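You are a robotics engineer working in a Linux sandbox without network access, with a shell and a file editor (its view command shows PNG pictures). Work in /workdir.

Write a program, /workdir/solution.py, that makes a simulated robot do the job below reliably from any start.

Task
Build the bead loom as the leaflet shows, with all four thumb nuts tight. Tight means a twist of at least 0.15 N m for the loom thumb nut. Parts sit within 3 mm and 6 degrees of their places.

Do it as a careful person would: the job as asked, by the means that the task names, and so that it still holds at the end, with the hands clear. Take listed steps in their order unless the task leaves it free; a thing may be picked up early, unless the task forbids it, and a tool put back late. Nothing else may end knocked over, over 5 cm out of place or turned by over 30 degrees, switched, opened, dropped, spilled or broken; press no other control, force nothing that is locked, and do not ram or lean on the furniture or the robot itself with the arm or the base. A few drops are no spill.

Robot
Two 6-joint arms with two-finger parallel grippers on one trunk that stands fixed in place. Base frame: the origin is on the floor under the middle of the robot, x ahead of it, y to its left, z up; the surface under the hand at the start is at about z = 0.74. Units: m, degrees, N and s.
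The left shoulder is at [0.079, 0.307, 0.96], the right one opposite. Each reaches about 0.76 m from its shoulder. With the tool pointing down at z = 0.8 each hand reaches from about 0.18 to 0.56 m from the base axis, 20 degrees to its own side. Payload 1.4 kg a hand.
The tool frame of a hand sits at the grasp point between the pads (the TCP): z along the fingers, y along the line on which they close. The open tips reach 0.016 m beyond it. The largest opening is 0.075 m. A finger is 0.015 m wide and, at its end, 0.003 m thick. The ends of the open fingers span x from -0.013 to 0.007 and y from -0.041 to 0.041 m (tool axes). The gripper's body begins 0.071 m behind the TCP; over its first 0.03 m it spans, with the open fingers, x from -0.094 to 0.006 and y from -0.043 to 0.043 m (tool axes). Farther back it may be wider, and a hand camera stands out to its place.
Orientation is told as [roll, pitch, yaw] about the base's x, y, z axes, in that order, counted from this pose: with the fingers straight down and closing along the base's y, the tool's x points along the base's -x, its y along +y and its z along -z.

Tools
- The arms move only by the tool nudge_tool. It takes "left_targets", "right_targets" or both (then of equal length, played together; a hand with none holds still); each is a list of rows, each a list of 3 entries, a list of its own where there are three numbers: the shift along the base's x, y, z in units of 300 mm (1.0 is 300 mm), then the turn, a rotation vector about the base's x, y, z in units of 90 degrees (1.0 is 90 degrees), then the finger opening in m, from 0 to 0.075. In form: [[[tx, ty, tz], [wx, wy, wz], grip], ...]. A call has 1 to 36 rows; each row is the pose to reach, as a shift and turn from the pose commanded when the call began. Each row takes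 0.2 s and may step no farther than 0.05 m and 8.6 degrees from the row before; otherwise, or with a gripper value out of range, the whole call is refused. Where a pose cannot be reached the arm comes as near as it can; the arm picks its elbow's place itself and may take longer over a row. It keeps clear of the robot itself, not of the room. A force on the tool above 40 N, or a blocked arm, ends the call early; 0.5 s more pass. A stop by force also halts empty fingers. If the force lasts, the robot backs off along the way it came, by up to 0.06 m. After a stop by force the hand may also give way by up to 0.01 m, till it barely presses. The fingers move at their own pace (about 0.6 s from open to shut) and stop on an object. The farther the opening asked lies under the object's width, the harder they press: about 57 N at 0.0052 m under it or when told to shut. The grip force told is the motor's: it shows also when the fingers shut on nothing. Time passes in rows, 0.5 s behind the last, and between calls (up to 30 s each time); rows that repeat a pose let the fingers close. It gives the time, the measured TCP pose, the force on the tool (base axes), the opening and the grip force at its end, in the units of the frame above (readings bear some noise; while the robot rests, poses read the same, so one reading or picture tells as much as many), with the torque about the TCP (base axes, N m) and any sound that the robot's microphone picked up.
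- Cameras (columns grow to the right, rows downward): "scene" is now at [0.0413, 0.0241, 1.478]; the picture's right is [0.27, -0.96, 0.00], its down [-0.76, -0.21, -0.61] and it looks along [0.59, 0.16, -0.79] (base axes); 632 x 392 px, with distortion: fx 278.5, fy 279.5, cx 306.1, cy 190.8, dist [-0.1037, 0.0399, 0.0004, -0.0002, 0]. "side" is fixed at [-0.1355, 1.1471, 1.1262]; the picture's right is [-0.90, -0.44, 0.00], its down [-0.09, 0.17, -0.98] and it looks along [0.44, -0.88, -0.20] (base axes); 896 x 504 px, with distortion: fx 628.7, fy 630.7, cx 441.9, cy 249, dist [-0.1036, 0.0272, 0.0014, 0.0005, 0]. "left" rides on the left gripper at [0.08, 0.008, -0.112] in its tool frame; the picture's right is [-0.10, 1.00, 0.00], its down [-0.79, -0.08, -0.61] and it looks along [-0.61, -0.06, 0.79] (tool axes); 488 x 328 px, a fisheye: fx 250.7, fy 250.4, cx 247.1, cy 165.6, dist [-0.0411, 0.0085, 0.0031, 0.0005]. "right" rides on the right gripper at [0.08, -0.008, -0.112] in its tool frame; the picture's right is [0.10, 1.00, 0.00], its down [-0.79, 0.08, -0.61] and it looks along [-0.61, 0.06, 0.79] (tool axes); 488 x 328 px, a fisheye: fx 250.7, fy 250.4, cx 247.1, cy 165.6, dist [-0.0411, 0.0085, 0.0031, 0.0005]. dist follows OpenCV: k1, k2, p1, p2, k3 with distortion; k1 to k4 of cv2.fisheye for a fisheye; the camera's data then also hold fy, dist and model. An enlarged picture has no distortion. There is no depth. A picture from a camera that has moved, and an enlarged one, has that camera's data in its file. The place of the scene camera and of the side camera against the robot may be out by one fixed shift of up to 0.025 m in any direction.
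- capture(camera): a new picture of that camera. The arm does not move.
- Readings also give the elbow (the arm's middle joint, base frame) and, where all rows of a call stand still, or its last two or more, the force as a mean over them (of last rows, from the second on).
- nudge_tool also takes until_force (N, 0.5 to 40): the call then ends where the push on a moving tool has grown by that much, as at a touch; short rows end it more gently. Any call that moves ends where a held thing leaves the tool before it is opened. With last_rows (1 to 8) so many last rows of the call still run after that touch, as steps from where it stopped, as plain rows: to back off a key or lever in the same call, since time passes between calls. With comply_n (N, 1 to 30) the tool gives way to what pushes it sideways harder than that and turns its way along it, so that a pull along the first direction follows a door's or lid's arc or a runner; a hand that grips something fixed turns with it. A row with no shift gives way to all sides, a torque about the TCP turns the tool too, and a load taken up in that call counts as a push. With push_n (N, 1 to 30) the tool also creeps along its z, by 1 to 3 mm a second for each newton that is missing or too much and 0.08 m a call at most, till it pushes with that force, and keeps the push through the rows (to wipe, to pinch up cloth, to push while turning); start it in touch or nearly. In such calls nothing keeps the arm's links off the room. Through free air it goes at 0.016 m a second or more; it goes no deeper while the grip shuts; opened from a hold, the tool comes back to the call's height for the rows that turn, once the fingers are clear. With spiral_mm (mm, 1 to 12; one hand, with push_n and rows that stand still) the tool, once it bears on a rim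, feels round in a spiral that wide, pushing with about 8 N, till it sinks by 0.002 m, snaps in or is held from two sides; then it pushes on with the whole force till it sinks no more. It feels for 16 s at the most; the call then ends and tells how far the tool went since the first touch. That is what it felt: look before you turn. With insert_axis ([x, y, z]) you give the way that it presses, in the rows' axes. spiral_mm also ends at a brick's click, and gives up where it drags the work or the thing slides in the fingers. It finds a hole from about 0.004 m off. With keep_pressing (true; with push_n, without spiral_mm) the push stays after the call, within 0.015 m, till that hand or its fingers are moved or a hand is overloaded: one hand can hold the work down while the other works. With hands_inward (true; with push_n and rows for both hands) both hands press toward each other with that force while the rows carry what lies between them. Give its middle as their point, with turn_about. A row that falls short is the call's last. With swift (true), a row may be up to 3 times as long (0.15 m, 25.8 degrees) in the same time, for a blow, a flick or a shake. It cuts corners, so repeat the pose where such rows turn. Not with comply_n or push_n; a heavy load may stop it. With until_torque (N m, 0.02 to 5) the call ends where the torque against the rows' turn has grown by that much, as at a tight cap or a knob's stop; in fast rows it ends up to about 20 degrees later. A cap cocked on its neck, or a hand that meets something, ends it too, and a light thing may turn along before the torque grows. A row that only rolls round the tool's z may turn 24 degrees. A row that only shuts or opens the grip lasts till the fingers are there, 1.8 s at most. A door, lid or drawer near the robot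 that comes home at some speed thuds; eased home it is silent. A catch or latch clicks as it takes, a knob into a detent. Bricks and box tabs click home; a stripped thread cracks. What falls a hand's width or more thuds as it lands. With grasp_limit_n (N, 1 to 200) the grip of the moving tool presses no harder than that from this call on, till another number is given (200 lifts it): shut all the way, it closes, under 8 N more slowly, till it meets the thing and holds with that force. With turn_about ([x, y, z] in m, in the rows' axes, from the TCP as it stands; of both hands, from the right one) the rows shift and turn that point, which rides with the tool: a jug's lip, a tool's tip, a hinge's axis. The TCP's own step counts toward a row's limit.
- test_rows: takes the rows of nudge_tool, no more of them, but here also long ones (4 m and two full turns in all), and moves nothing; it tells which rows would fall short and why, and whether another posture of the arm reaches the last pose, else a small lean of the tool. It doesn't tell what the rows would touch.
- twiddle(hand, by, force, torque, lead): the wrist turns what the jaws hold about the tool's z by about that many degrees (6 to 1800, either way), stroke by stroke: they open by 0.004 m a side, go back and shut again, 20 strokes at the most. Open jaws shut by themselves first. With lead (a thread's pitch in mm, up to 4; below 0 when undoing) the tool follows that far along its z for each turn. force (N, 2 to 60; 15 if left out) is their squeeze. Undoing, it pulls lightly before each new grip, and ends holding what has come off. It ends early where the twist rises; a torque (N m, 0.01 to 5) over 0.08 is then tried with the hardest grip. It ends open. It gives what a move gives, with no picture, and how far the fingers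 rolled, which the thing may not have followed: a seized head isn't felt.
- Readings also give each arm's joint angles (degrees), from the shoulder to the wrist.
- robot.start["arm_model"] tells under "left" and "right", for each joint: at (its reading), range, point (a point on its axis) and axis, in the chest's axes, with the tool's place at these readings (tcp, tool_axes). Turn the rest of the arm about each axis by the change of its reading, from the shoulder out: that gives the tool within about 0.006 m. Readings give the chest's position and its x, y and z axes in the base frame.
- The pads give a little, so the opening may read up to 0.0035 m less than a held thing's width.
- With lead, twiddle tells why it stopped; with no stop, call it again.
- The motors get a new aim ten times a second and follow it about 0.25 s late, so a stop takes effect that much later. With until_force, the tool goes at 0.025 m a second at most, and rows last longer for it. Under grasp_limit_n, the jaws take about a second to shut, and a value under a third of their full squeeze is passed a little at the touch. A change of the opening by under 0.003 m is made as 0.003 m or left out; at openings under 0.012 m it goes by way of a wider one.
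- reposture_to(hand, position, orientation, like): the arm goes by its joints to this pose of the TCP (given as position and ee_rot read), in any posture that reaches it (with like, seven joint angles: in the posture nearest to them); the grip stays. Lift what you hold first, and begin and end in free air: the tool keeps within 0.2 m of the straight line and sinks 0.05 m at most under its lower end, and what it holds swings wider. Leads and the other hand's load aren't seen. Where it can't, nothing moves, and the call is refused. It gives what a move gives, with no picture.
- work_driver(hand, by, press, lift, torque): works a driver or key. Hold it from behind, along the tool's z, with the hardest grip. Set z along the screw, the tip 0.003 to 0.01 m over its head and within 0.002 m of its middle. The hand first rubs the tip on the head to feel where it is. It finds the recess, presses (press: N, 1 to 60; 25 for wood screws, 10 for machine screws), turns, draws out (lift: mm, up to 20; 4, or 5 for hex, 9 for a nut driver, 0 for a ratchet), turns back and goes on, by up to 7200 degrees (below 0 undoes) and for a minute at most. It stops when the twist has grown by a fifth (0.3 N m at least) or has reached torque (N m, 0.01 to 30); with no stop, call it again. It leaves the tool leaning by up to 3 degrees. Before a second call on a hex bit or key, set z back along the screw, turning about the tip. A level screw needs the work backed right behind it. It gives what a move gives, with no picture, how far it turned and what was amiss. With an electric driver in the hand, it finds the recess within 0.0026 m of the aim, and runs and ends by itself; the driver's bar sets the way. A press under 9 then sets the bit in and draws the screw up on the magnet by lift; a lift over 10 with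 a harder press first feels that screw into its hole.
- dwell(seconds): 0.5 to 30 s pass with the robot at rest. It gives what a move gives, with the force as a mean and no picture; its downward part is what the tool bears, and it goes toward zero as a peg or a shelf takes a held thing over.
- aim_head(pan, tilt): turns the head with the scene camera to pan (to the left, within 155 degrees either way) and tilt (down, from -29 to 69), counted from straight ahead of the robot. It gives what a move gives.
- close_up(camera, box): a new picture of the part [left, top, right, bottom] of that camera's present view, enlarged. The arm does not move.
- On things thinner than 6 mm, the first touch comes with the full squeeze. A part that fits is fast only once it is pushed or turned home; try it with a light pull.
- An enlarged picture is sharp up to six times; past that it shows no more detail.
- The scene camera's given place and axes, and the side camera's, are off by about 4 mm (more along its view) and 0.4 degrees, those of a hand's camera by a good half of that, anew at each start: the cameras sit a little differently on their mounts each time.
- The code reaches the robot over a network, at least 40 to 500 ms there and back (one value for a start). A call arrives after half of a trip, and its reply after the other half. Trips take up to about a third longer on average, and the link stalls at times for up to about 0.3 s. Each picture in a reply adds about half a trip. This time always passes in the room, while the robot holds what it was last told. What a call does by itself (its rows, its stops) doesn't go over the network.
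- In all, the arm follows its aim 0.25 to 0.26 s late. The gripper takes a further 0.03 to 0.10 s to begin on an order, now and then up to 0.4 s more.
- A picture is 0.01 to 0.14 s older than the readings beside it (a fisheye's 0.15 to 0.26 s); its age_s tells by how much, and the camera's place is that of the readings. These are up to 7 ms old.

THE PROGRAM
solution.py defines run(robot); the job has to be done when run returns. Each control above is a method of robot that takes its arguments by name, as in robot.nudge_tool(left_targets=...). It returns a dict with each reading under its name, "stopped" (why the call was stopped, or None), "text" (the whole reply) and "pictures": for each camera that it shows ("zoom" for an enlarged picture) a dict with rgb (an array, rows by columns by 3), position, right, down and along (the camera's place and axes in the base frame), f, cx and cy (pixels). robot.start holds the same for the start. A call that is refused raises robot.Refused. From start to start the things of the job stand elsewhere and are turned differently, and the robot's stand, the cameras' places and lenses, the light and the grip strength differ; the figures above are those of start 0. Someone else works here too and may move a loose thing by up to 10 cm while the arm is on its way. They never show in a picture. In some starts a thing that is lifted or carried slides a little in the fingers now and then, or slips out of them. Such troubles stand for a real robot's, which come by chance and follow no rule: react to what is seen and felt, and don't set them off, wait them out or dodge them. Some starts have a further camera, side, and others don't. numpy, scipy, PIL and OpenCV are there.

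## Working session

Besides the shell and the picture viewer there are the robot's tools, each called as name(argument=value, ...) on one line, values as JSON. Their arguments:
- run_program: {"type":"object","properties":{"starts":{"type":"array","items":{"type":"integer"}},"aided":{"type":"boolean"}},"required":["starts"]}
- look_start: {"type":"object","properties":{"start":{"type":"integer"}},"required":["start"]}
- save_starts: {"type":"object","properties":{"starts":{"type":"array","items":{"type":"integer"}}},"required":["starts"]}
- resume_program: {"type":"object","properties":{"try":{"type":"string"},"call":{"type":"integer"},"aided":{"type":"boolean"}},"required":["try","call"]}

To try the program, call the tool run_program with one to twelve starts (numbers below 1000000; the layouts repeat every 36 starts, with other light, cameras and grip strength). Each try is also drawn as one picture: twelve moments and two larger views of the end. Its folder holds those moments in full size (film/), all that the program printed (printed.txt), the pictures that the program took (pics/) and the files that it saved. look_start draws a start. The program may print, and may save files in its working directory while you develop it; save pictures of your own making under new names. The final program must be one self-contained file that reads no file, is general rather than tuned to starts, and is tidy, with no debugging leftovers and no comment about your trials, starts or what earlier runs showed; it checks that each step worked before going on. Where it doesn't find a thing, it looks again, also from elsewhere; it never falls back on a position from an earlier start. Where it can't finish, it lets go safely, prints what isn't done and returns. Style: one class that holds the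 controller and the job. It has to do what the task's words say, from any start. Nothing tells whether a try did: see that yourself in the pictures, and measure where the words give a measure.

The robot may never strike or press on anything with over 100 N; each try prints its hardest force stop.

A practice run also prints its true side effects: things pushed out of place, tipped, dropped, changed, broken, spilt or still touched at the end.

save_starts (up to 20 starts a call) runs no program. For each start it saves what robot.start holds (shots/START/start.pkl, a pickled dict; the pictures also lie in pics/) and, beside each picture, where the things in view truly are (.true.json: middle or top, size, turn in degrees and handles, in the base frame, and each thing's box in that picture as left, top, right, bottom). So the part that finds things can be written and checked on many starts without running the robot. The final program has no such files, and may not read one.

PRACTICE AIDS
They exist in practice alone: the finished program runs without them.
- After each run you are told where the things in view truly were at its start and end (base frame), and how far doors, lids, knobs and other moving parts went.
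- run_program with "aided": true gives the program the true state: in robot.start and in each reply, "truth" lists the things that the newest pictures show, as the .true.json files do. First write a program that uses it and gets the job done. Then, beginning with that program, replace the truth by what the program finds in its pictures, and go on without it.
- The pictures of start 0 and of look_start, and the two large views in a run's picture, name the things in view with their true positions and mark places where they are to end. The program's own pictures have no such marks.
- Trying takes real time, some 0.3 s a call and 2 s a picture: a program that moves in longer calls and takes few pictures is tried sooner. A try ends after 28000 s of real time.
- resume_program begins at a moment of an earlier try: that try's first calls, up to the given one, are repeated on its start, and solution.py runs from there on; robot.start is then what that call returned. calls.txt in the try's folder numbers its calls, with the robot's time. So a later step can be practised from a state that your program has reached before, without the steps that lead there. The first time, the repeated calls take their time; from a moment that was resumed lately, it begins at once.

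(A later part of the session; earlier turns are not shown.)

```bash
cd /workdir; cat src/c_match.py; cat tmp/n5.py; cat tmp/n2.py
```

```text
# ----------------------------------------------------------------------------- fitting outlines
# A view is a picture without distortion: rgb, f, centre, the camera's pose T, and tone, which is the
# log of brightness and colour, or NaN where nothing is seen.

def camera_pose(picture):
    u, _, vt = np.linalg.svd(np.array([picture["right"], picture["down"], picture["along"]]).T)
    return pose(u @ vt, picture["position"])


def make_view(rgb, f, centre, T):
    mix = np.array([[.3, .5, .2], [1.2, -1.2, 0], [.5, .5, -1]], np.float32)
    tone = cv2.GaussianBlur(np.log(rgb.astype(np.float32) + 20) @ mix.T, (0, 0), .8)
    return Record(rgb=rgb, tone=tone, f=f, centre=np.array(centre, float), T=T)


def project(view, points):
    c = (points - view.T[:3, 3]) @ view.T[:3, :3]
    return c[..., :2] / np.maximum(c[..., 2:], 1e-3) * view.f + view.centre


def unproject(view, pixels, z):
    """Where the rays through these pixels reach the height z."""
    flat = (np.asarray(pixels, float) - view.centre) / view.f
    rays = np.concatenate([flat, np.ones_like(flat[..., :1])], -1) @ view.T[:3, :3].T
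    return view.T[:3, 3] + rays * (z - view.T[2, 3]) / rays[..., 2:]


def hidden(points, eye, solids, margin):
    """Which points lie behind one of the solids, grown by margin, as seen from eye."""
    result = np.zeros(len(points), bool)
    for body in solids:
        gap = points @ body.planes[:, :3].T + body.planes[:, 3] - margin
        rate = (eye - points) @ body.planes[:, :3].T
        t = -gap / np.where(np.abs(rate) < 1e-12, 1e-12, rate)
        enters, leaves = np.where(rate < 0, t, 0).max(1), np.where(rate >= 0, t, 1).min(1)
        result |= np.maximum(enters, 0) < np.minimum(leaves, 1)
    return result


def in_line_of_sight(view, s, T, solids):
    """Those of the solids that could hide some of the shape."""
    pixels = project(view, apply(T, s.edges[::7, :3]))
    low, high = pixels.min(0) - 40, pixels.max(0) + 40
    spans = [project(view, body.points) for body in solids]
    return [body for body, u in zip(solids, spans) if (u.min(0) < high).all() and (u.max(0) > low).all()]


def visible_edges(view, s, T, others=(), most=400):
    """Evenly spaced edge samples that show: their points, pixels, and directions along and across."""
    e, eye = s.edges, point(inv(T), view.T[:3, 3])
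    rays = unit(eye - e[:, :3])
    faces1, faces2 = (rays * e[:, 6:9]).sum(1), (rays * e[:, 9:12]).sum(1)
    e = e[np.where(e[:, 12] > 0, faces1 * faces2 < 0, np.maximum(faces1, faces2) > .05)]
    points = apply(T, e[:, :3])
    pixels = project(view, points)
    steps = project(view, points + e[:, 3:6] @ T[:3, :3].T) - pixels
    inside = (pixels > 3).all(1) & (pixels < np.array(view.tone.shape[1::-1]) - 4).all(1)
    run = np.cumsum(norm(steps, axis=1) * inside)
    i = np.flatnonzero(np.diff(np.floor(run / max(3, run.max(initial=0) / most)), prepend=0))
    i = i[~hidden(e[i, :3], eye, s.solids, -.9 * MM)]
    i = i[~hidden(points[i], view.T[:3, 3], others, -1 * MM)]
    along = unit(steps[i])
    return Record(points=points[i], pixels=pixels[i], along=along, across=along[:, ::-1] * [-1, 1], count=len(i))


def edge_strength(view, edges, reach):
    """How clearly (0 to 1) the picture has a matching edge at each offset across each sample."""
    offsets = np.arange(-reach - 1, reach + 2)[:, None, None] * edges.across[:, None, None]
    grid = edges.pixels[:, None, None] + offsets + np.array([[-2], [0], [2]]) * edges.along[:, None, None]
    tone = cv2.remap(view.tone, grid.astype(np.float32).reshape(edges.count, -1, 2), None, cv2.INTER_LINEAR,
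                     borderMode=cv2.BORDER_REPLICATE).reshape(edges.count, -1, 3, 3)
    across = norm((tone[:, 2:] - tone[:, :-2]).mean(2), axis=-1) / 2
    along = norm(tone[:, 1:-1, 2] - tone[:, 1:-1, 0], axis=-1) / 4
    strength = np.fmax(across - along, 0)
    return strength / (strength + .07)


def shares(edges):
    """Weights under which samples that fall on the same edge of the picture count once together."""
    apart = cdist(edges.pixels, edges.pixels, "sqeuclidean")
    return 1 / (np.exp(-apart / 6) * (edges.along @ edges.along.T) ** 2).sum(1)


def pixel_rates(view, edges, pivot):
    """How far each sample moves across its edge for a step of the shape's pose."""
    c = (edges.points - view.T[:3, 3]) @ view.T[:3, :3]
    depth = -(edges.across * c[:, :2]).sum(1) / c[:, 2]
    rates = np.c_[edges.across, depth] * view.f / c[:, 2:] @ view.T[:3, :3].T
    return np.c_[rates, np.cross(edges.points - pivot, rates)]


def fit(views, s, expected, deviation, others=(), start=None, scatter=4.):
    """The pose of a shape whose edges lie best on those of the views, near the expected pose.

    Many trial poses, scattered by some pixels about start, climb the edge strength together.
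    deviation is a spread or an information matrix. The score is the mean strength of the edges,
    and gain how much more strength they gather than chance would give.
    """
    T = expected if start is None else start
    prior = np.diag(deviation ** -2.) if deviation.ndim == 1 else deviation
    random = np.random.default_rng(0)
    screens = [in_line_of_sight(view, s, T, others) for view in views]
    for wide in [scatter] * (scatter > 2) + [min(scatter, 2), 0]:
        reach = int(3 * wide + 5)
        shown = [(view, visible_edges(view, s, T, screen)) for view, screen in zip(views, screens)]
        shown = [(view, edges) for view, edges in shown if edges.count]
        n = sum(edges.count for _, edges in shown)
        if n < 8:
            return Record(T=T, score=0., gain=0., count=n, information=prior)
        J = np.vstack([pixel_rates(view, edges, T[:3, 3]) for view, edges in shown])
        weights = np.concatenate([shares(edges) for _, edges in shown])
        strength = np.vstack([edge_strength(view, edges, reach) for view, edges in shown]) * weights[:, None]
        JJ, home = (J[:, :, None] * J[:, None]).reshape(n, 36), step_to(T, expected)
        cloud = np.linalg.cholesky(inv(J.T @ J / n / (wide ** 2 / 3 + 1e-6) + prior))
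        steps = random.standard_normal((40 if wide else 1, 6)) @ cloud.T
        steps[0] = 0
        rows = np.arange(n) * (2 * reach + 1)
        for blur in (2, 1.3, .8) if wide > 2 else (1.2, .7) if wide else (.6,):
            smooth = gaussian_filter1d(strength, blur, axis=1, mode="nearest")
            smooth, slope = smooth.ravel(), np.gradient(smooth, axis=1).ravel()
            for _ in range(6):
                offset = np.clip(steps @ J.T + reach, 0, 2 * reach - 1e-6)
                i, part = offset.astype(int) + rows, offset % 1
                value = smooth[i] + (smooth[i + 1] - smooth[i]) * part
                pull = (slope[i] + (slope[i + 1] - slope[i]) * part) @ J / 2 + (home - steps) @ prior
                information = (value @ JJ).reshape(-1, 6, 6) / (2 * blur ** 2 + 3) + prior
                steps = steps + 1.5 * np.linalg.solve(information, pull[..., None])[..., 0]
        gains = value.sum(1) - (((steps - home) @ prior) * (steps - home)).sum(1)
        best = gains.argmax()
        T = moved(T, steps[best])
    return Record(T=T, score=value[best].sum() / (weights.sum() + 5), gain=gains[best] - strength.mean() * n,
                  count=weights.sum(), information=information[best])


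def unevenness(view, s, T, middle, size):
    """How much the picture around middle varies within the areas that the shape's edges mark off.

    Unlike a fit's score, this grows with each edge of the picture that the pose leaves unexplained.
    It is measured twice: with the pixels on the edges shared out among the areas, and with them set apart.
    """
    centre, half = project(view, middle), int(1.2 * size * view.f / norm(middle - view.T[:3, 3])) + 3
    tone = cv2.getRectSubPix(view.tone, (2 * half + 1,) * 2, centre.tolist())
    looks = np.dstack([tone, np.log(np.hypot(*np.gradient(tone, axis=(0, 1))).sum(-1) + .01) / 5])
    edges, overall = visible_edges(view, s, T), np.cov(looks.reshape(-1, 4).T)
    strokes = np.rint((edges.pixels[:, None] - centre + half + edges.along[:, None] * [[-3], [3]]) * 8).astype(np.int32)
    totals = np.zeros(2)
    for thickness in (1, 2):
        blank = cv2.polylines(np.ones(tone.shape[:2], np.uint8), strokes, False, 0, thickness, shift=3)
        areas = cv2.connectedComponents(blank, connectivity=4)[1]
        if thickness == 1:
            areas = areas[tuple(distance_transform_edt(areas == 0, return_distances=False, return_indices=True))]
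        for area in np.unique(areas):
            own = looks[areas == area] - looks[areas == area].mean(0)
            scatter = (own.T @ own + 6 * overall) / (len(own) + 6) + np.eye(4) * .015 ** 2
            totals[thickness - 1] += len(own) * np.linalg.slogdet(scatter)[1]
    return totals / areas.size


def edge_maps(view, scale):
    """Edge strength in twelve directions, in a picture that is smaller by scale."""
    kept = vars(view).setdefault("maps", {})
    if scale not in kept:
        small = cv2.resize(view.tone, None, fx=1 / scale, fy=1 / scale, interpolation=cv2.INTER_AREA)
        small = cv2.GaussianBlur(small, (0, 0), .5)
        gx, gy = cv2.Sobel(small, -1, 1, 0) / 8, cv2.Sobel(small, -1, 0, 1) / 8
        xx, xy, yy = (gx * gx).sum(-1), (gx * gy).sum(-1), (gy * gy).sum(-1)
        maps = []
        for a in np.arange(0, 180, 15) * DEG:
            c, s = np.float32(np.cos(a)), np.float32(np.sin(a))
            across = np.abs(c * c * xx + 2 * c * s * xy + s * s * yy)
            g = np.fmax(np.sqrt(across) - 2 * np.sqrt(np.abs(xx + yy - across)), 0) ** 2
            g = g / (g + .03 ** 2)
            maps.append(g - .7 * cv2.blur(g, (9, 9)))
        kept[scale] = np.array(maps)
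    return kept[scale]


def slide(view, s, poses, reach, others=(), scale=2):
    """Each pose shifted across the view, by reach pixels at most, to where it matches best; best first."""
    maps, r = edge_maps(view, scale), int(reach / scale) + 1
    others = in_line_of_sight(view, s, poses[0], others)
    shown = [(T, visible_edges(view, s, T, others, 150)) for T in poses]
    shown = [(T, edges, np.rint((edges.pixels + .5) / scale - .5).astype(int)) for T, edges in shown if edges.count]
    if not shown:
        return [(0., poses[0])]
    every = np.vstack([cells for _, _, cells in shown])
    low, high = np.maximum(every.min(0) - r, 0), every.max(0) + r + 1
    patch = np.pad(maps[:, low[1]:high[1], low[0]:high[0]], ((0, 0), (r, r + 1), (r, r + 1)))
    windows = np.lib.stride_tricks.sliding_window_view(patch, (2 * r + 1, 2 * r + 1), (1, 2))
    found = []
    for T, edges, cells in shown:
        ways = np.rint(np.arctan2(edges.across[:, 1], edges.across[:, 0]) / DEG / 15).astype(int) % 12
        total = windows[ways, cells[:, 1] - low[1], cells[:, 0] - low[0]].sum(0)
        total = cv2.GaussianBlur(total, (0, 0), .7) / (edges.count + 10)
        row, column = np.unravel_index(total.argmax(), total.shape)
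        depth = (edges.points.mean(0) - view.T[:3, 3]) @ view.T[:3, 2]
        shift = view.T[:3, :2] @ [column - r, row - r] * scale * depth / view.f
        found.append((total.max(), shifted(T, shift)))
    return sorted(found, key=lambda match: -match[0])


import sys;sys.path.insert(0,'dev');sys.path.insert(0,'tmp')
from n4 import *
k=KINDS['nut']
flip=lambda D: D.seen==3 or D.name=='32/50:680'
def feat(v,centre,half=60,rs=np.arange(4.8,8.1,.25),mode=0):
    to=v.T[:3,3]-centre;a=np.arctan2(to[1],to[0])+np.linspace(-half,half,17)*DEG
    P=centre+rs[:,None,None]*MM*np.c_[np.cos(a),np.sin(a),0*a]
    t=cv2.remap(v.tone,project(v,P).astype(np.float32),None,cv2.INTER_LINEAR)
    t=t-np.linspace(t[0],t[-1],len(t))
    if mode==0: return np.median(norm(np.ptp(t,axis=0),axis=-1))
    t=gaussian_filter1d(t,1.5,axis=1)
    if mode==1: return np.median(norm(np.ptp(t,axis=0),axis=-1))
    if mode==2: return np.median(np.ptp(t[...,0],axis=0))
L=[D for D in A if D.near in(0,3)]
for mode in (0,1,2):
 for lo,hi in ((4.8,8.1),(5.3,7.8),(5.3,8.3),(4.5,7.6)):
  for D in L:
    v=make_view(D.rgb,D.f,D.centre,D.T)
    D.x=feat(v,point(D.R[0].T,Z*14*MM),60,np.arange(lo,hi,.25),mode);D.y=feat(v,point(D.R[1].T,Z*4.5*MM),60,np.arange(lo,hi,.25),mode)
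  for n in 'xy':
    print(mode,lo,hi,n,'flipped',np.sort([getattr(D,n) for D in L if flip(D)]),'upright top',np.sort([getattr(D,n) for D in L if not flip(D)])[[-80,-20,-8,-4,-3,-2,-1]])
"""collect nut near views"""
import sys;sys.path.insert(0,'dev');sys.path.insert(0,'tmp')
from replay import *
def hv(arm,run,call,width):
    p=picture(run,call)
    q=inverse(arm.side,camera_pose(p)@inv(getattr(arm,'given_mount',arm.mount)))
    view=make_view(p['rgb'],p['f'],(p['cx'],p['cy']),tool_at(arm,q)@arm.mount);view.q,view.hand=q,hand_solids(width);return view
if __name__=='__main__':
  out=[]
  for run in sorted(d[5:] for t in sys.argv[2].split(',') for d in glob.glob(f'runs/{t}_start*')):
    for c,w,rest in list(events(run)):
        if w=='CARRY': carry=rest
        if w!='near' or carry.split()[0]!='nut': continue
        b=state(run,c)
        pos=np.array(re.search(r'\[(.*?)\]',carry).group(1).split(),float)/1000
        parts=[p for p in b.scene.parts if p.kind=='nut' and norm(p.T[:3,3]-pos)<.001]
        if not parts: continue
        arm=b.arms[' right ' in carry];arm.drift=np.eye(4)
        v=hv(arm,run,c,.035)
        if not b.take_bearings(arm,v,scene_shape(b.scene)): continue
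        S=Record(**{n:getattr(b.scene,n) for n in('board','base','parts')})
        out.append(Record(name=f'{run}:{c}',kind='nut',rgb=v.rgb,f=v.f,centre=v.centre,T=v.T,scene=S,part=parts[0],screens=b.screens(arm,v)))
  pickle.dump(out,open(sys.argv[1],'wb'));print(len(out))
```

```bash
cd /workdir; cat src/a_geom.py; cat tmp/n4.py; cat tmp/ed1.py
```

```text
"""Builds the bead loom in the leaflet's order.

The head camera finds the board, the base and the loose parts by fitting their outlines. The hand
cameras refine each grasp and each placing, and their sightings calibrate the arms. A part that lies
too far out or the wrong way up is first set down somewhere better.

Lengths are in metres, except in the outlines of parts and fingers (millimetres). Angles are degrees.
"""
from types import SimpleNamespace as Record

import cv2
import numpy as np
from numpy.linalg import inv, norm
from scipy.ndimage import distance_transform_edt, gaussian_filter1d
from scipy.optimize import least_squares
from scipy.spatial import ConvexHull
from scipy.spatial.distance import cdist
from scipy.spatial.transform import Rotation

MM = 1e-3
DEG = np.pi / 180
X, Y, Z = np.eye(3)


# ---------------------------------------------------------------------------------------- poses

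def unit(v):
    return v / (norm(v, axis=-1, keepdims=True) + 1e-12)


def pose(rotation=np.eye(3), position=(0, 0, 0)):
    """One 4x4 pose, or a stack of them."""
    rotation, position = np.asarray(rotation), np.asarray(position)
    T = np.zeros(np.broadcast_shapes(rotation.shape[:-2], position.shape[:-1]) + (4, 4))
    T[..., :3, :3], T[..., :3, 3], T[..., 3, 3] = rotation, position, 1
    return T


def turn(axis, degrees):
    """The pose (or stack of poses) of a turn about an axis through the origin."""
    K = np.cross(np.eye(3), axis)
    a = np.asarray(degrees)[..., None, None] * DEG
    return pose(np.eye(3) + np.sin(a) * K + (1 - np.cos(a)) * K @ K)


def at_mm(x, y, z):
    return pose(position=np.array([x, y, z]) * MM)


def shifted(T, shift):
    return pose(T[..., :3, :3], T[..., :3, 3] + shift)


def moved(T, step):
    """T shifted by step[:3] and turned on the spot by the rotation vector step[3:]."""
    return pose(Rotation.from_rotvec(step[3:]).as_matrix() @ T[:3, :3], T[:3, 3] + step[:3])


def step_to(T, goal):
    """The step that moves T to goal."""
    return np.r_[goal[:3, 3] - T[:3, 3], Rotation.from_matrix(goal[:3, :3] @ T[:3, :3].T).as_rotvec()]


def apply(T, points):
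    return np.asarray(points) @ np.swapaxes(T[..., :3, :3], -1, -2) + T[..., None, :3, 3]


def point(T, p):
    return T[..., :3, :3] @ p + T[..., :3, 3]


def angle(a, b):
    return np.arccos(np.clip((a * b).sum(-1), -1, 1)) / DEG


def aligning(a, b):
    """The least rotation that takes the direction a to b."""
    axis = np.cross(a, b)
    if norm(axis) < 1e-6:
        axis = np.cross(a, Y if abs(a[1]) < .9 else X)
    return turn(unit(axis), angle(a, b))


def spread(shift_mm, turn_degrees):
    """Standard deviations of a pose along and about the world's axes."""
    return np.r_[np.ones(3) * shift_mm * MM, np.ones(3) * turn_degrees * DEG]


# --------------------------------------------------------------------------------------- shapes
# A shape has edge samples and convex solids. A sample is a row: point, step along the edge, the
# normals of the two faces that meet there, and whether it only shows as an outline (a round wall).

def shape(edges=(), solids=()):
    return Record(edges=np.vstack([np.zeros((0, 13)), *edges]), solids=list(solids))


def join(*shapes):
    return shape([s.edges for s in shapes], [body for s in shapes for body in s.solids])


def placed(s, T):
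    e, back = s.edges, inv(T)
    turned = (e[:, 3:12].reshape(-1, 3, 3) @ T[:3, :3].T).reshape(-1, 9)
    return shape([np.c_[apply(T, e[:, :3]), turned, e[:, 12]]],
                 [Record(points=apply(T, b.points), planes=b.planes @ back) for b in s.solids])


def solid(points):
    points = np.array(points, float) * MM
    return Record(points=points, planes=np.unique(ConvexHull(points).equations.round(7), axis=0))


def box(xs, ys, zs):
    return solid([(x, y, z) for x in xs for y in ys for z in zs])


def edge(a, b, normal1, normal2, step, outline_only=False):
    a, b = np.array(a, float), np.array(b, float)
    n = max(1, int(norm(b - a) / step + .37))
    points = a + np.outer((np.arange(n) + .5) / n, b - a)
    return np.c_[points * MM, np.tile(np.r_[(b - a) / n * MM, normal1, normal2, outline_only], (n, 1))]


def prism(outline, half_width, step):
    """The edges of an outline in x and z (anticlockwise), drawn out along y."""
    corners = np.array(outline, float)
    ahead = np.roll(corners, -1, 0)
    way = unit(ahead - corners)
    normals = np.c_[way[:, 1], np.zeros(len(way)), -way[:, 0]]
    edges = []
    for i, ((x, z), (x2, z2)) in enumerate(zip(corners, ahead)):
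        edges.append(edge((x, -half_width, z), (x, half_width, z), normals[i], normals[i - 1], step))
        for side in (-1, 1):
            y = side * half_width
            edges.append(edge((x, y, z), (x2, y, z2), normals[i], side * Y, step))
    return shape(edges)


def brick(half_length, half_width, bottom, top, step):
    outline = [(-half_length, bottom), (half_length, bottom), (half_length, top), (-half_length, top)]
    body = box((-half_length, half_length), (-half_width, half_width), (bottom, top))
    return join(prism(outline, half_width, step), shape(solids=[body]))


def lathe(profile, step, at=(0, 0, 0), rims=None, walls=True):
    """A profile of (radius, z) turned about z; rims picks the corners that show as circles."""
    profile = np.array(profile, float)
    way = unit(np.diff(profile, axis=0))
    normals = np.c_[way[:, 1], -way[:, 0]]
    edges, solids = [], []

    def around(a, rz):
        return np.stack([rz[0] * np.cos(a), rz[0] * np.sin(a), rz[1] + 0 * a], -1)

    for i in range(1, len(profile) - 1) if rims is None else rims:
        length = 2 * np.pi * profile[i, 0]
        n = max(12, int(length / step + .37))
        a = np.arange(n) * 2 * np.pi / n
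        edges.append(np.c_[(around(a, profile[i]) + at) * MM, around(a + np.pi / 2, (length / n * MM, 0)),
                           around(a, normals[i - 1]), around(a, normals[i]), np.zeros(n)])
    for low, high, normal in zip(profile, profile[1:], normals):
        if walls and normal[0] > .5 and high[1] - low[1] > 2:
            edges += [edge(around(a, low) + at, around(a, high) + at, around(a - 5 * DEG, normal),
                           around(a + 5 * DEG, normal), step, True) for a in np.arange(0, 360, 10) * DEG]
            a = np.arange(0, 360, 22.5) * DEG
            solids.append(solid(np.vstack([around(a, low), around(a, high)]) + at))
    return shape(edges, solids)


def pin(x, y, foot, top, radius):
    return lathe([(0, foot), (radius, foot), (radius, top - 1), (radius - 1, top), (0, top)], 1.5, (x, y, 0), (3,))


def hole(x, z, radius, facing=1):
    """The mouth of a hole along z, in a face that looks up (1) or down (-1)."""
    mouth = lathe([(radius + 9, 0), (radius + .6, 0), (radius, -.6), (radius, -9)], 1, walls=False)
    return placed(mouth, at_mm(x, 0, z) @ turn(X, 90 - 90 * facing))


import sys;sys.path.insert(0,'dev')
from dbg import *
import pickle
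A=pickle.load(open('tmp/nv1.pkl','rb'))+pickle.load(open('tmp/nv2.pkl','rb'))
def sheet(L,cols=16,z=96,label=lambda D:f'{D.seen}{D.near}'):
    ims=[]
    for D in L:
        im=D.rgb[10:80,10:80].astype(float);im=np.clip(im*min(2.5,230/np.percentile(im,99.5)),0,255).astype(np.uint8)
        im=cv2.resize(im,(z,z),interpolation=cv2.INTER_CUBIC);cv2.putText(im,D.name,(1,9),0,.33,(255,255,255),1);cv2.putText(im,label(D),(1,z-3),0,.38,(255,80,80),1);ims.append(im)
    ims+=[0*ims[0]]*(-len(ims)%cols)
    Image.fromarray(np.vstack([np.hstack(ims[i:i+cols]) for i in range(0,len(ims),cols)])).save('tmp/o.png')
if __name__=='__main__': print(len(A));sheet(sorted(A,key=lambda D:-(D.seen+D.near)))
import re
def sub(f,a,b):
    s=open(f).read(); assert s.count(a)==1,(f,a,s.count(a)); open(f,'w').write(s.replace(a,b))
def between(f,a,b,new):
    s=open(f).read(); i=s.index(a); j=s.index(b,i); open(f,'w').write(s[:i]+new+s[j:])
F,E,B,D,A,C='src/f_robot.py','src/e_plan.py','src/b_parts.py','src/d_scene.py','src/a_geom.py','src/c_match.py'
```

```bash
cd /workdir; cat src/b_parts.py; cat dev/debug.py
```

```text
# ---------------------------------------------------------------------------------------- parts
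# Each part's x runs along its length and its z points up as it sits in the loom.

STUDS = [(x, y) for y in (72, -12) for x in (-94, 94)]
PEG, RING = (-40, -60), (36, -60)
BOARD_LENGTH, BOARD_WIDTH, BOARD_TOP, TABLE_TOP = .78, .30, .75, .74


def base_shape():
    ring = lathe([(31, 16), (26.4, 16), (26.4, 22.6), (23.4, 22.6), (23.4, 16), (0, 16)], 2, (*RING, 0), (2, 3), False)
    return join(brick(150, 92, 4.3, 16, 3), ring, pin(*PEG, 16, 53, 3), *[pin(x, y, 16, 77.5, 2.4) for x, y in STUDS])


def rail_shape():
    half = [(140, 0), (140, 36), (117.6, 36), (117.6, 18), (106.4, 18), (106.4, 36),
            (58.6, 36), (58.6, 20), (45.4, 20), (45.4, 36)]
    spans = [(-140, 140, 18), (-106.4, 106.4, 20), (-45.4, 45.4, 36)]
    spans += [(side * a, side * b, 36) for side in (-1, 1) for a, b in ((117.6, 140), (58.6, 106.4))]
    return join(prism(half + [(-x, z) for x, z in half[::-1]], 9, 3),
                shape(solids=[box((a, b), (-9, 9), (0, top)) for a, b, top in spans]),
                *[join(hole(side * 94, 36, 2.9), pin(side * 130, 0, 36, 45, 2.4)) for side in (-1, 1)])


def roller_shape():
    half = [(13, 30.5), (12, 31.5), (5, 31.5), (5, 53.5), (12.6, 53.5), (14.6, 55.5), (14.6, 63.5),
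            (12.6, 65.5), (0, 65.5)]
    return placed(lathe([(r, -z) for r, z in half[::-1]] + half, 2), turn(Y, 90))


def comb_shape():
    outline = [(-32, 0), (32, 0), (32, 8), (54, 8), (54, 34), (-54, 34), (-54, 8), (-32, 8)]
    spring = lathe([(0, -30), (3.7, -30), (3.7, 30), (0, 30)], 3)
    return join(prism(outline, 6, 2), placed(spring, at_mm(0, 0, 37.4) @ turn(Y, 90)),
                shape(solids=[box((-54, 54), (-6, 6), (8, 34)), box((-32, 32), (-6, 6), (0, 34))]))


def block_shape():
    return join(brick(27, 9, 0, 12, 1.5), *[hole(x, z, 2.9, up) for x in (-18, 18) for z, up in ((12, 1), (0, -1))])


def nut_shape():
    body = lathe([(0, 0), (6.3, 0), (6.3, 4.5), (9.7, 4.5), (10.8, 5.4), (10.8, 13.1), (9.7, 14), (0, 14)], 1)
    return join(body, hole(0, 14, 2.6), hole(0, 0, 2.6, -1))


def dish_shape():
    return lathe([(0, 0), (22, 0), (22, 20), (19, 20), (19, 3), (0, 3)], 2)


def spool_shape():
    body = lathe([(0, 0), (15, 0), (15, 2.5), (11.5, 2.5), (11.5, 29.5), (15, 29.5), (15, 32), (0, 32)], 1.5)
    return join(body, hole(0, 32, 3.7), hole(0, 0, 3.7, -1))


def finger_points():
    """Points on the finger that lies toward the tool's +y, counted from its inner face."""
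    points = []
    for z in (16.5, 13, 9, 4, -2, -9, -16, -23, -30, -38, -46, -55):
        back = np.interp(z, (-55, -30, 16.5), (-94, -39, -9))
        thickness = np.interp(z, (-55, -40, -12, 16.5), (25, 19, 7.2, 3))
        points += [(x, y, z) for x in np.linspace(back, 6, int((6 - back) / 9) + 2) for y in (0, thickness)]
    return np.array(points) * MM


def body_points():
    """Points on the gripper's body, its camera and the wrist."""
    palm = [(x, y, -69) for x in np.linspace(-96, 8, 10) for y in np.linspace(-45, 45, 8)]
    wrist = [(x, y, z) for x in (-96, -44, 8) for y in (-45, 0, 45) for z in (-100, -135, -170, -210)]
    rod = [(x, y, -112) for x in (25, 40, 55) for y in (-12, 0, 12)]
    camera = [(80 + .79 * up - .61 * ahead, y, .61 * up + .79 * ahead - 112)
              for up in (-14, 0, 14) for ahead in (-22, -10, 2, 13) for y in (-22, -11, 0, 11, 22)]
    return np.array(palm + wrist + rod + camera) * MM


FINGER, BODY = finger_points(), body_points()
FINGERTIP = np.array([-1.5, 0, 16.5]) * MM
PAD = np.array([(x, 0, z) for x in range(-8, 6, 2) for z in np.arange(15.5, 0, -2)]) * MM


def hand_points(opening):
    """Points on the whole hand in the tool's frame, for one opening or a list of them."""
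    finger = FINGER + np.asarray(opening)[..., None, None] / 2 * Y
    return np.concatenate([finger, finger * [1, -1, 1], np.broadcast_to(BODY, finger.shape[:-2] + BODY.shape)], -2)


def hand_solids(opening):
    """What the hand hides from a camera, with a margin."""
    outline = [(-11, 18.5, 5), (8.5, 18.5, 5), (8.5, -62, 30), (-66, -62, 30)]
    fingers = [solid([(x, side * (opening / 2 / MM + y), z) for x, z, outer in outline for y in (-1.2, outer)])
               for side in (-1, 1)]
    return shape(solids=fingers + [box((-100, 12), (-60, 60), (-130, -62))])


def finger_edges(opening):
    """The edges of the fingers that the hand's own camera sees."""
    corners = np.array([(-38.8, 0, -30), (-8.9, 0, 16.1), (4.4, 0, 17), (6.1, 2.2, 16.2), (6.1, 7.2, -12),
                        (6.2, 18.85, -40)]) + Y * (opening / 2 / MM + .4)
    return shape([edge(a * flip, b * flip, X, -Z, .6) for flip in ([1, 1, 1], [1, -1, 1])
                  for a, b in zip(corners, corners[1:])])


def grip(axis, width, xs, z, depth, cost=0., room=7):
    """Ways to close the fingers along axis on the points (x, 0, z), their tips up to depth beyond them."""
    return [(axis, width * MM, np.array([x, 0, z]) * MM, depth * MM, cost + abs(x) / 60, room * MM) for x in xs]


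def inside(s, points):
    """Which points lie in one of the shape's solids."""
    result = np.zeros(points.shape[:-1], bool)
    for body in s.solids:
        near = ((points > body.points.min(0)) & (points < body.points.max(0))).all(-1)
        result[near] |= (points[near] @ body.planes[:, :3].T + body.planes[:, 3] < 0).all(-1)
    return result


def grasps_of(outline, grips):
    """All tool poses in the part's frame for these grips, with enough pad on the part and the hand clear of it."""
    rows = []
    for axis, width, centre, depth, cost, room in grips:
        attitudes = turn(axis, np.arange(0, 360, 5)) @ aligning(Y, axis)
        hand = np.vstack([hand_points(width + 1.5 * MM), hand_points(width + 2 * room)])
        for shallower, extra in ((0, 0), (2, .15), (4, .5), (5.5, 1.3)):
            tools = shifted(attitudes, centre) @ pose(position=Z * (depth - shallower * MM) - FINGERTIP)
            holds = inside(outline, apply(tools, PAD)).sum(-1) >= 5
            rows += [(T, width, room, cost + extra) for T in tools[holds & ~inside(outline, apply(tools, hand)).any(-1)]]
    tools, widths, rooms, costs = (np.array(column) for column in zip(*rows))
    return Record(tools=tools, widths=widths, rooms=rooms, costs=costs)


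def kind(outline, middle, colours, probes, rests, grips, places, entry, round_about=None, two_sided=False):
    """All that is known of one kind of part.

    middle: the height of its middle. probes: places along x and the colour that shows there.
    rests: the ways that it can lie, each one move from the one before, as the direction of the part
    that points up and the lean from which it rights itself. places: where such parts sit on the base;
    entry: how far above that it begins to engage. same: the turns that leave it looking the same.
    """
    middle = Z * middle * MM
    same = turn(Z, np.arange(0, 360, 15 if round_about is Z else 180))
    if round_about is X:
        same = (same[:, None] @ turn(X, np.arange(0, 360, 15))).reshape(-1, 4, 4)
    if two_sided:
        same = np.vstack([same, same @ pose(position=2 * middle) @ turn(X, 180)])
    return Record(shape=outline, middle=middle, colours=colours, probes=probes, rests=rests, places=places,
                  grasps=grasps_of(outline, grips), entry=entry * MM, round_about=round_about, same=same,
                  size=norm(outline.edges[:, :3] - middle, axis=1).max())


def across(x, z):
    return [at_mm(side * x, 30, z) @ turn(Z, 90) for side in (-1, 1)]


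BOARD = join(brick(390, 150, -10, -2, 6), brick(387, 147, -2, 0, 6))
LEAFLET = placed(brick(212, 1.5, 0, 300, 6), turn(X, -30))
BASE = base_shape()

# In the order of the leaflet's steps.
KINDS = dict(
    rail=kind(rail_shape(), 18, ["brown"], [(x, "brown") for x in range(-130, 131, 20)], [(Z, 10), (Y, 20)],
              grip(Y, 18, (0, -15, 15, -30, 30), 24, 10) + grip(Y, 18, (-75, 75), 24, 12, 5)
              + grip(X, 47.8, (-82.5, 82.5), 28, 5, 6, room=3),
              [at_mm(0, y, 16) for y in (72, -12)], 61.5),
    roller=kind(roller_shape(), 0, ["pink", "wood"], [(-60, "pink"), (0, "wood"), (60, "pink")], [(Z, 5)],
                grip(Y, 26, (0, -18, 18), 0, 10) + grip(Y, 29.2, (-59.5, 59.5), 0, 10, 1.5),
                across(112, 39), 25, round_about=X),
    comb=kind(comb_shape(), 20, ["wood"], [(x, "wood") for x in range(-48, 49, 12)], [(Z, 0), (X, 0), (Y, 20)],
              grip(Y, 12, (0, -18, 18), 24, 9) + grip(Y, 12, (-42, 42), 22, 9, 1) + grip(Z, 26, (-45, 45), 21, 4, 1),
              across(52, 28), 24),
    block=kind(block_shape(), 6, ["white"], [(x, "white") for x in (-24, -8, 0, 8, 24)], [(Z, 25), (Y, 10), (X, 0)],
               grip(Y, 18, (0, -8, 8, -17, 17), 6, 4) + grip(X, 54, [0], 6, 4, .4) + grip(X, 54, [0], 9, 2, 1.5)
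               + grip(Z, 12, (0, -17, 17), 6, 6) + grip(Z, 12, (0, -10, 10), 6, -2, 1.5) + grip(Z, 12, [0], 6, -8, 3),
               [at_mm(x, y, 52) for y in (72, -12) for x in (-112, 112)], 25.5, two_sided=True),
    nut=kind(nut_shape(), 8, ["brass"], [(0, "brass")], [(Z, 22), (unit(X + Z), 0), (X, 12), (-Z, 20)],
             grip(Y, 21, [0], 9.5, 6) + grip(Y, 21, [0], 7, 3, .6),
             [at_mm(x, y, 64) for x, y in STUDS], 13.5, round_about=Z),
    dish=kind(dish_shape(), 10, ["teal"], [(0, "teal")], [(Z, 25), (X, 5), (-Z, 25)], grip(Y, 44, [0], 12, 4),
              [at_mm(*RING, 16)], 7, round_about=Z),
    spool=kind(spool_shape(), 16, ["white", "purple"], [(0, "purple")], [(Z, 20), (X, 20)], grip(Y, 30, [0], 16, 12),
               [at_mm(*PEG, 16)], 37, round_about=Z, two_sided=True))


def closest_same(k, goal, T):
    """Of the poses that look like goal, the one whose attitude is closest to that of T."""
    options = goal @ k.same
    goal = options[(options[:, :3, :3] * T[:3, :3]).sum((1, 2)).argmax()]
    if k.round_about is not None:
        goal = goal @ turn(k.round_about, step_to(goal, T)[3:] @ goal[:3, :3] @ k.round_about / DEG)
    return goal


def apart(k, T, goal):
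    """How far the middle of a part at T is from where it would be at goal, and how far it is turned from it."""
    return norm(point(T, k.middle) - point(goal, k.middle)), norm(step_to(closest_same(k, goal, T), T)[3:]) / DEG


def sits(k, T, goal):
    """Whether a part at T is so far into the place goal that it will drop the rest of the way."""
    off = point(T, k.middle) - point(goal, k.middle)
    return off[2] < np.clip(k.entry / 4, .0036, .006) and norm(off[:2]) < .0045 and apart(k, T, goal)[1] < 8


def rest_of(k, T):
    """The number of the rest that the pose is nearest to."""
    return int(np.argmax([((T @ k.same)[:, 2, :3] @ up).max() for up, _ in k.rests]))




# ============================================================ DEV ONLY
import sys, pickle, time, os, traceback, json
from PIL import Image
np.set_printoptions(precision=1, suppress=True, linewidth=200)
_cfg = json.load(open('/workdir/dev/cfg.json'))
_fits = []
_fit = fit
def fit(views, s, expected, deviation, others=(), start=None, scatter=4.):
    r = _fit(views, s, expected, deviation, others, start, scatter)
    if hasattr(views[0], 'q'):
        _fits.append((Record(**vars(views[0])), s, expected, others, r))
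    return r
def _draw(view, items, im=None, col=(0, 255, 0)):
    im = view.rgb.copy() if im is None else im
    for s, T, others in items:
        for u in visible_edges(view, s, T, others).pixels:
            cv2.circle(im, tuple(int(v) for v in np.rint(u * 8)), 5, col, -1, cv2.LINE_AA, 3)
    return im
def _d(A, B): return step_to(A, B) / spread(1, 1)
_sits = sits
def sits(k, T, goal):
    r = _sits(k, T, goal)
    with open('log.txt', 'a') as f: print('[0]   sits', r, (point(T, k.middle) - point(goal, k.middle)) * 1000, _d(closest_same(k, goal, T), T)[3:], file=f)
    return r
class Done(BaseException): pass
class Debug(LoomBuilder):
    n = 0; steps = 0; last = None
    def log(self, *a):
        with open('log.txt', 'a') as f: print(f'[{self.n}]', *a, file=f)
    def call(self, control, **kw):
        before = self.reading
        r = super().call(control, **kw); self.n += 1
        if control == 'nudge_tool':
            for a in self.arms:
                rows = kw.get(a.name + '_targets')
                if rows:
                    with open('motion.txt', 'a') as f: print(self.n, a.side, int(bool(r['stopped']) or 'push_n' in kw), int(a.load is not None), len(rows), *np.round(np.r_[rows[-1][0], rows[-1][1]], 6).tolist(), *r[a.name + '_position'], *r[a.name + '_ee_rot'], *r[a.name + '_wrist_force'], file=f)
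        if r.get('truth'): self.truth = r['truth']
        if r.get('stopped'): self.log('  stop', {k: v for k, v in kw.items() if 'targets' not in k}, r['stopped'][:60])
        if 'spiral_mm' in kw: self.log('  spiral', [l for l in r['text'].split('\n') if not l.startswith(('left_', 'right_', 'chest', 'head', 't:'))])
        return r
    def shot(self, tag, first):
        if not _fits: return ''
        groups = {}
        for f in _fits: groups.setdefault(id(f[1]), []).append(f)
        out = []; im = self.last[1] if self.last and self.last[0] == self.n else None
        for fs in groups.values():
            v, s, e, o, r = max(fs, key=lambda f: f[4].gain)
            im = _draw(v, [(s, r.T, o)], im, (0, 255, 0) if tag == 'world' else (255, 0, 0))
            out.append(f's{r.score:.2f} n{r.count:.0f} {_d(e, r.T)}')
        self.last = (self.n, im); Image.fromarray(im).save(f'v{self.n:04d}.jpg', quality=90); _fits.clear()
        self.log('  ' + tag, *out)
    def take_bearings(self, arm, view, *a, **k):
        self.shot('held', 0); ok = super().take_bearings(arm, view, *a, **k); self.shot('world', 0); return ok
    def find_near(self, *a):
        try: return super().find_near(*a)
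        finally: self.shot('near', 0)
    def study_load(self, arm, s):
        try: super().study_load(arm, s)
        finally: self.shot('held', 0)
    def find_mount(self, arm):
        super().find_mount(arm); self.shot('mount', 0)
    def calibrate_arm(self, arm):
        super().calibrate_arm(arm); self.log('error', arm.name, arm.error)
    def settle(self, arm, goal, *a, **k):
        n = self.n; super().settle(arm, goal, *a, **k); self.log('  settle', self.n - n, _d(goal, self.tool(arm)))
    def feel(self, arm, goal, *a):
        left = super().feel(arm, goal, *a)
        self.log('  feel', f'{left*1000:.1f}', _d(goal, self.tool(arm)), self.reading[arm.name + '_wrist_force']); return left
    def grip(self, arms, opening, **k):
        super().grip(arms, opening, **k)
        if opening == 0: self.log('  shut', [self.width(a) for a in arms])
    def play(self, paths, **k):
        r = super().play(paths, **k)
        f = sys._getframe(1)
        if f.f_code.co_name == 'dip':
            L = f.f_back.f_locals; a = paths[0][0]; d = (L['height']() - L['entry']) * 1000
            self.log('  dip' if 'i' in L else '  gauge', L.get('i', L.get('side')), 'in' if d < -2.5 else 'ON', f'{d:.1f}', ((point(self.tool(a) @ a.load.T, L['k'].middle) - point(L['goal'], L['k'].middle)) * 1000)[:2], self.reading[a.name + '_wrist_force'])
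        if 'until_torque' in k:
            a = paths[0][0]; self.log('  stroke', k['until_torque'], int(np.abs(paths[0][1] - self.joints(a)).sum(1).argmin()), '/', len(paths[0][1]), self.reading[a.name + '_moment'], self.reading[a.name + '_wrist_force'])
        return r
    def carry(self, part, move):
        if np.isfinite(move.cost):
            k = KINDS[part.kind]; T = move.start @ k.grasps.tools[move.grasp]; G = move.goal @ k.grasps.tools[move.grasp]
            self.log('CARRY', part.kind, part.T[:3, 3] * 1000, '->', move.place if move.place is not None else move.goal[:3, 3] * 1000, move.arm.name,
                     f'cost {move.cost:.1f} tilt {angle(T[:3,2],-Z):.0f} grasp', k.grasps.tools[move.grasp][:3, 3] * 1000, 'q', joints_for(move.arm, T).round(), joints_for(move.arm, G).round())
        super().carry(part, move)
    def bring_base(self):
        self.log('BASE', self.scene.base[:3, 3] * 1000); super().bring_base()
    def tighten(self, nut):
        self.log('TIGHTEN', nut.place); super().tighten(nut)
    def zoom(self, camera, window):
        p = super().zoom(camera, window)
        if camera == 'scene': self.pics = (getattr(self, 'pics', []) + [p])[-6:]
        return p
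    def survey(self):
        if self.steps and getattr(self, 'resumed', False): self.resumed = False; return
        old = list(self.scene.parts) if self.scene else []
        super().survey(); S = self.scene; v = overhead_view(self.pics, S.head, S.middle)
        Image.fromarray(_draw(v, [(BASE, S.base, solids_of(S)[len(BOARD.solids) + len(BASE.solids):])] + [(KINDS[p.kind].shape, p.T, solids_of(S, p)) for p in S.parts])).save(f's{self.n:04d}.jpg', quality=88)
        self.log('SURVEY t', round(self.reading['t']), len(S.parts), 'base', S.base[:3, 3] * 1000, (Rotation.from_matrix(S.base[:3, :3]).as_euler('xyz', degrees=True)),
                 'gone', [(p.kind, p.place) for p in old if not any(p is q for q in S.parts)],
                 'new', [f'{p.kind}{p.T[:3,3]*1000}m{p.merit:.2f}' for p in S.parts if old and not any(p is q for q in old)])
        self.steps += 1
        pickle.dump({k: v for k, v in vars(self).items() if k not in ('robot', 'reading', 'pics', 'last')}, open(f'state{self.n}.pkl', 'wb'))
        if self.steps > _cfg.get('steps', 99) or self.undone() and self.undone()[0][0] == _cfg.get('until') or self.troubles >= _cfg.get('troubles', 99): raise Done()
    troubles = 0
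    def advance(self):
        try: super().advance()
        except Exception as e:
            self.troubles += 1
            self.log('SETBACK', repr(e)[:200])
            if not isinstance(e, RuntimeError): self.log(traceback.format_exc())
            raise
def run(robot):
    if robot.start.get('pictures') and robot.start['t'] == 0: d = Debug(robot)
    else:
        d = Debug.__new__(Debug); vars(d).update(pickle.load(open(_cfg['state'], 'rb')))
        d.robot, d.reading, d.resumed, d.steps, d.troubles = robot, robot.start, True, 1, 0
        if 'left_position' not in d.reading: d.reading = robot.dwell(seconds=.5); d.n += 1
        vars(d.scene).setdefault('phantoms', [])
        for a in d.arms: vars(a).setdefault('q', d.motors(a))
    try: d.build()
    except Done: pass
    import resource; d.log('END', resource.getrusage(0).ru_maxrss // 1024, 'MB', round(time.process_time()), 's cpu')
```

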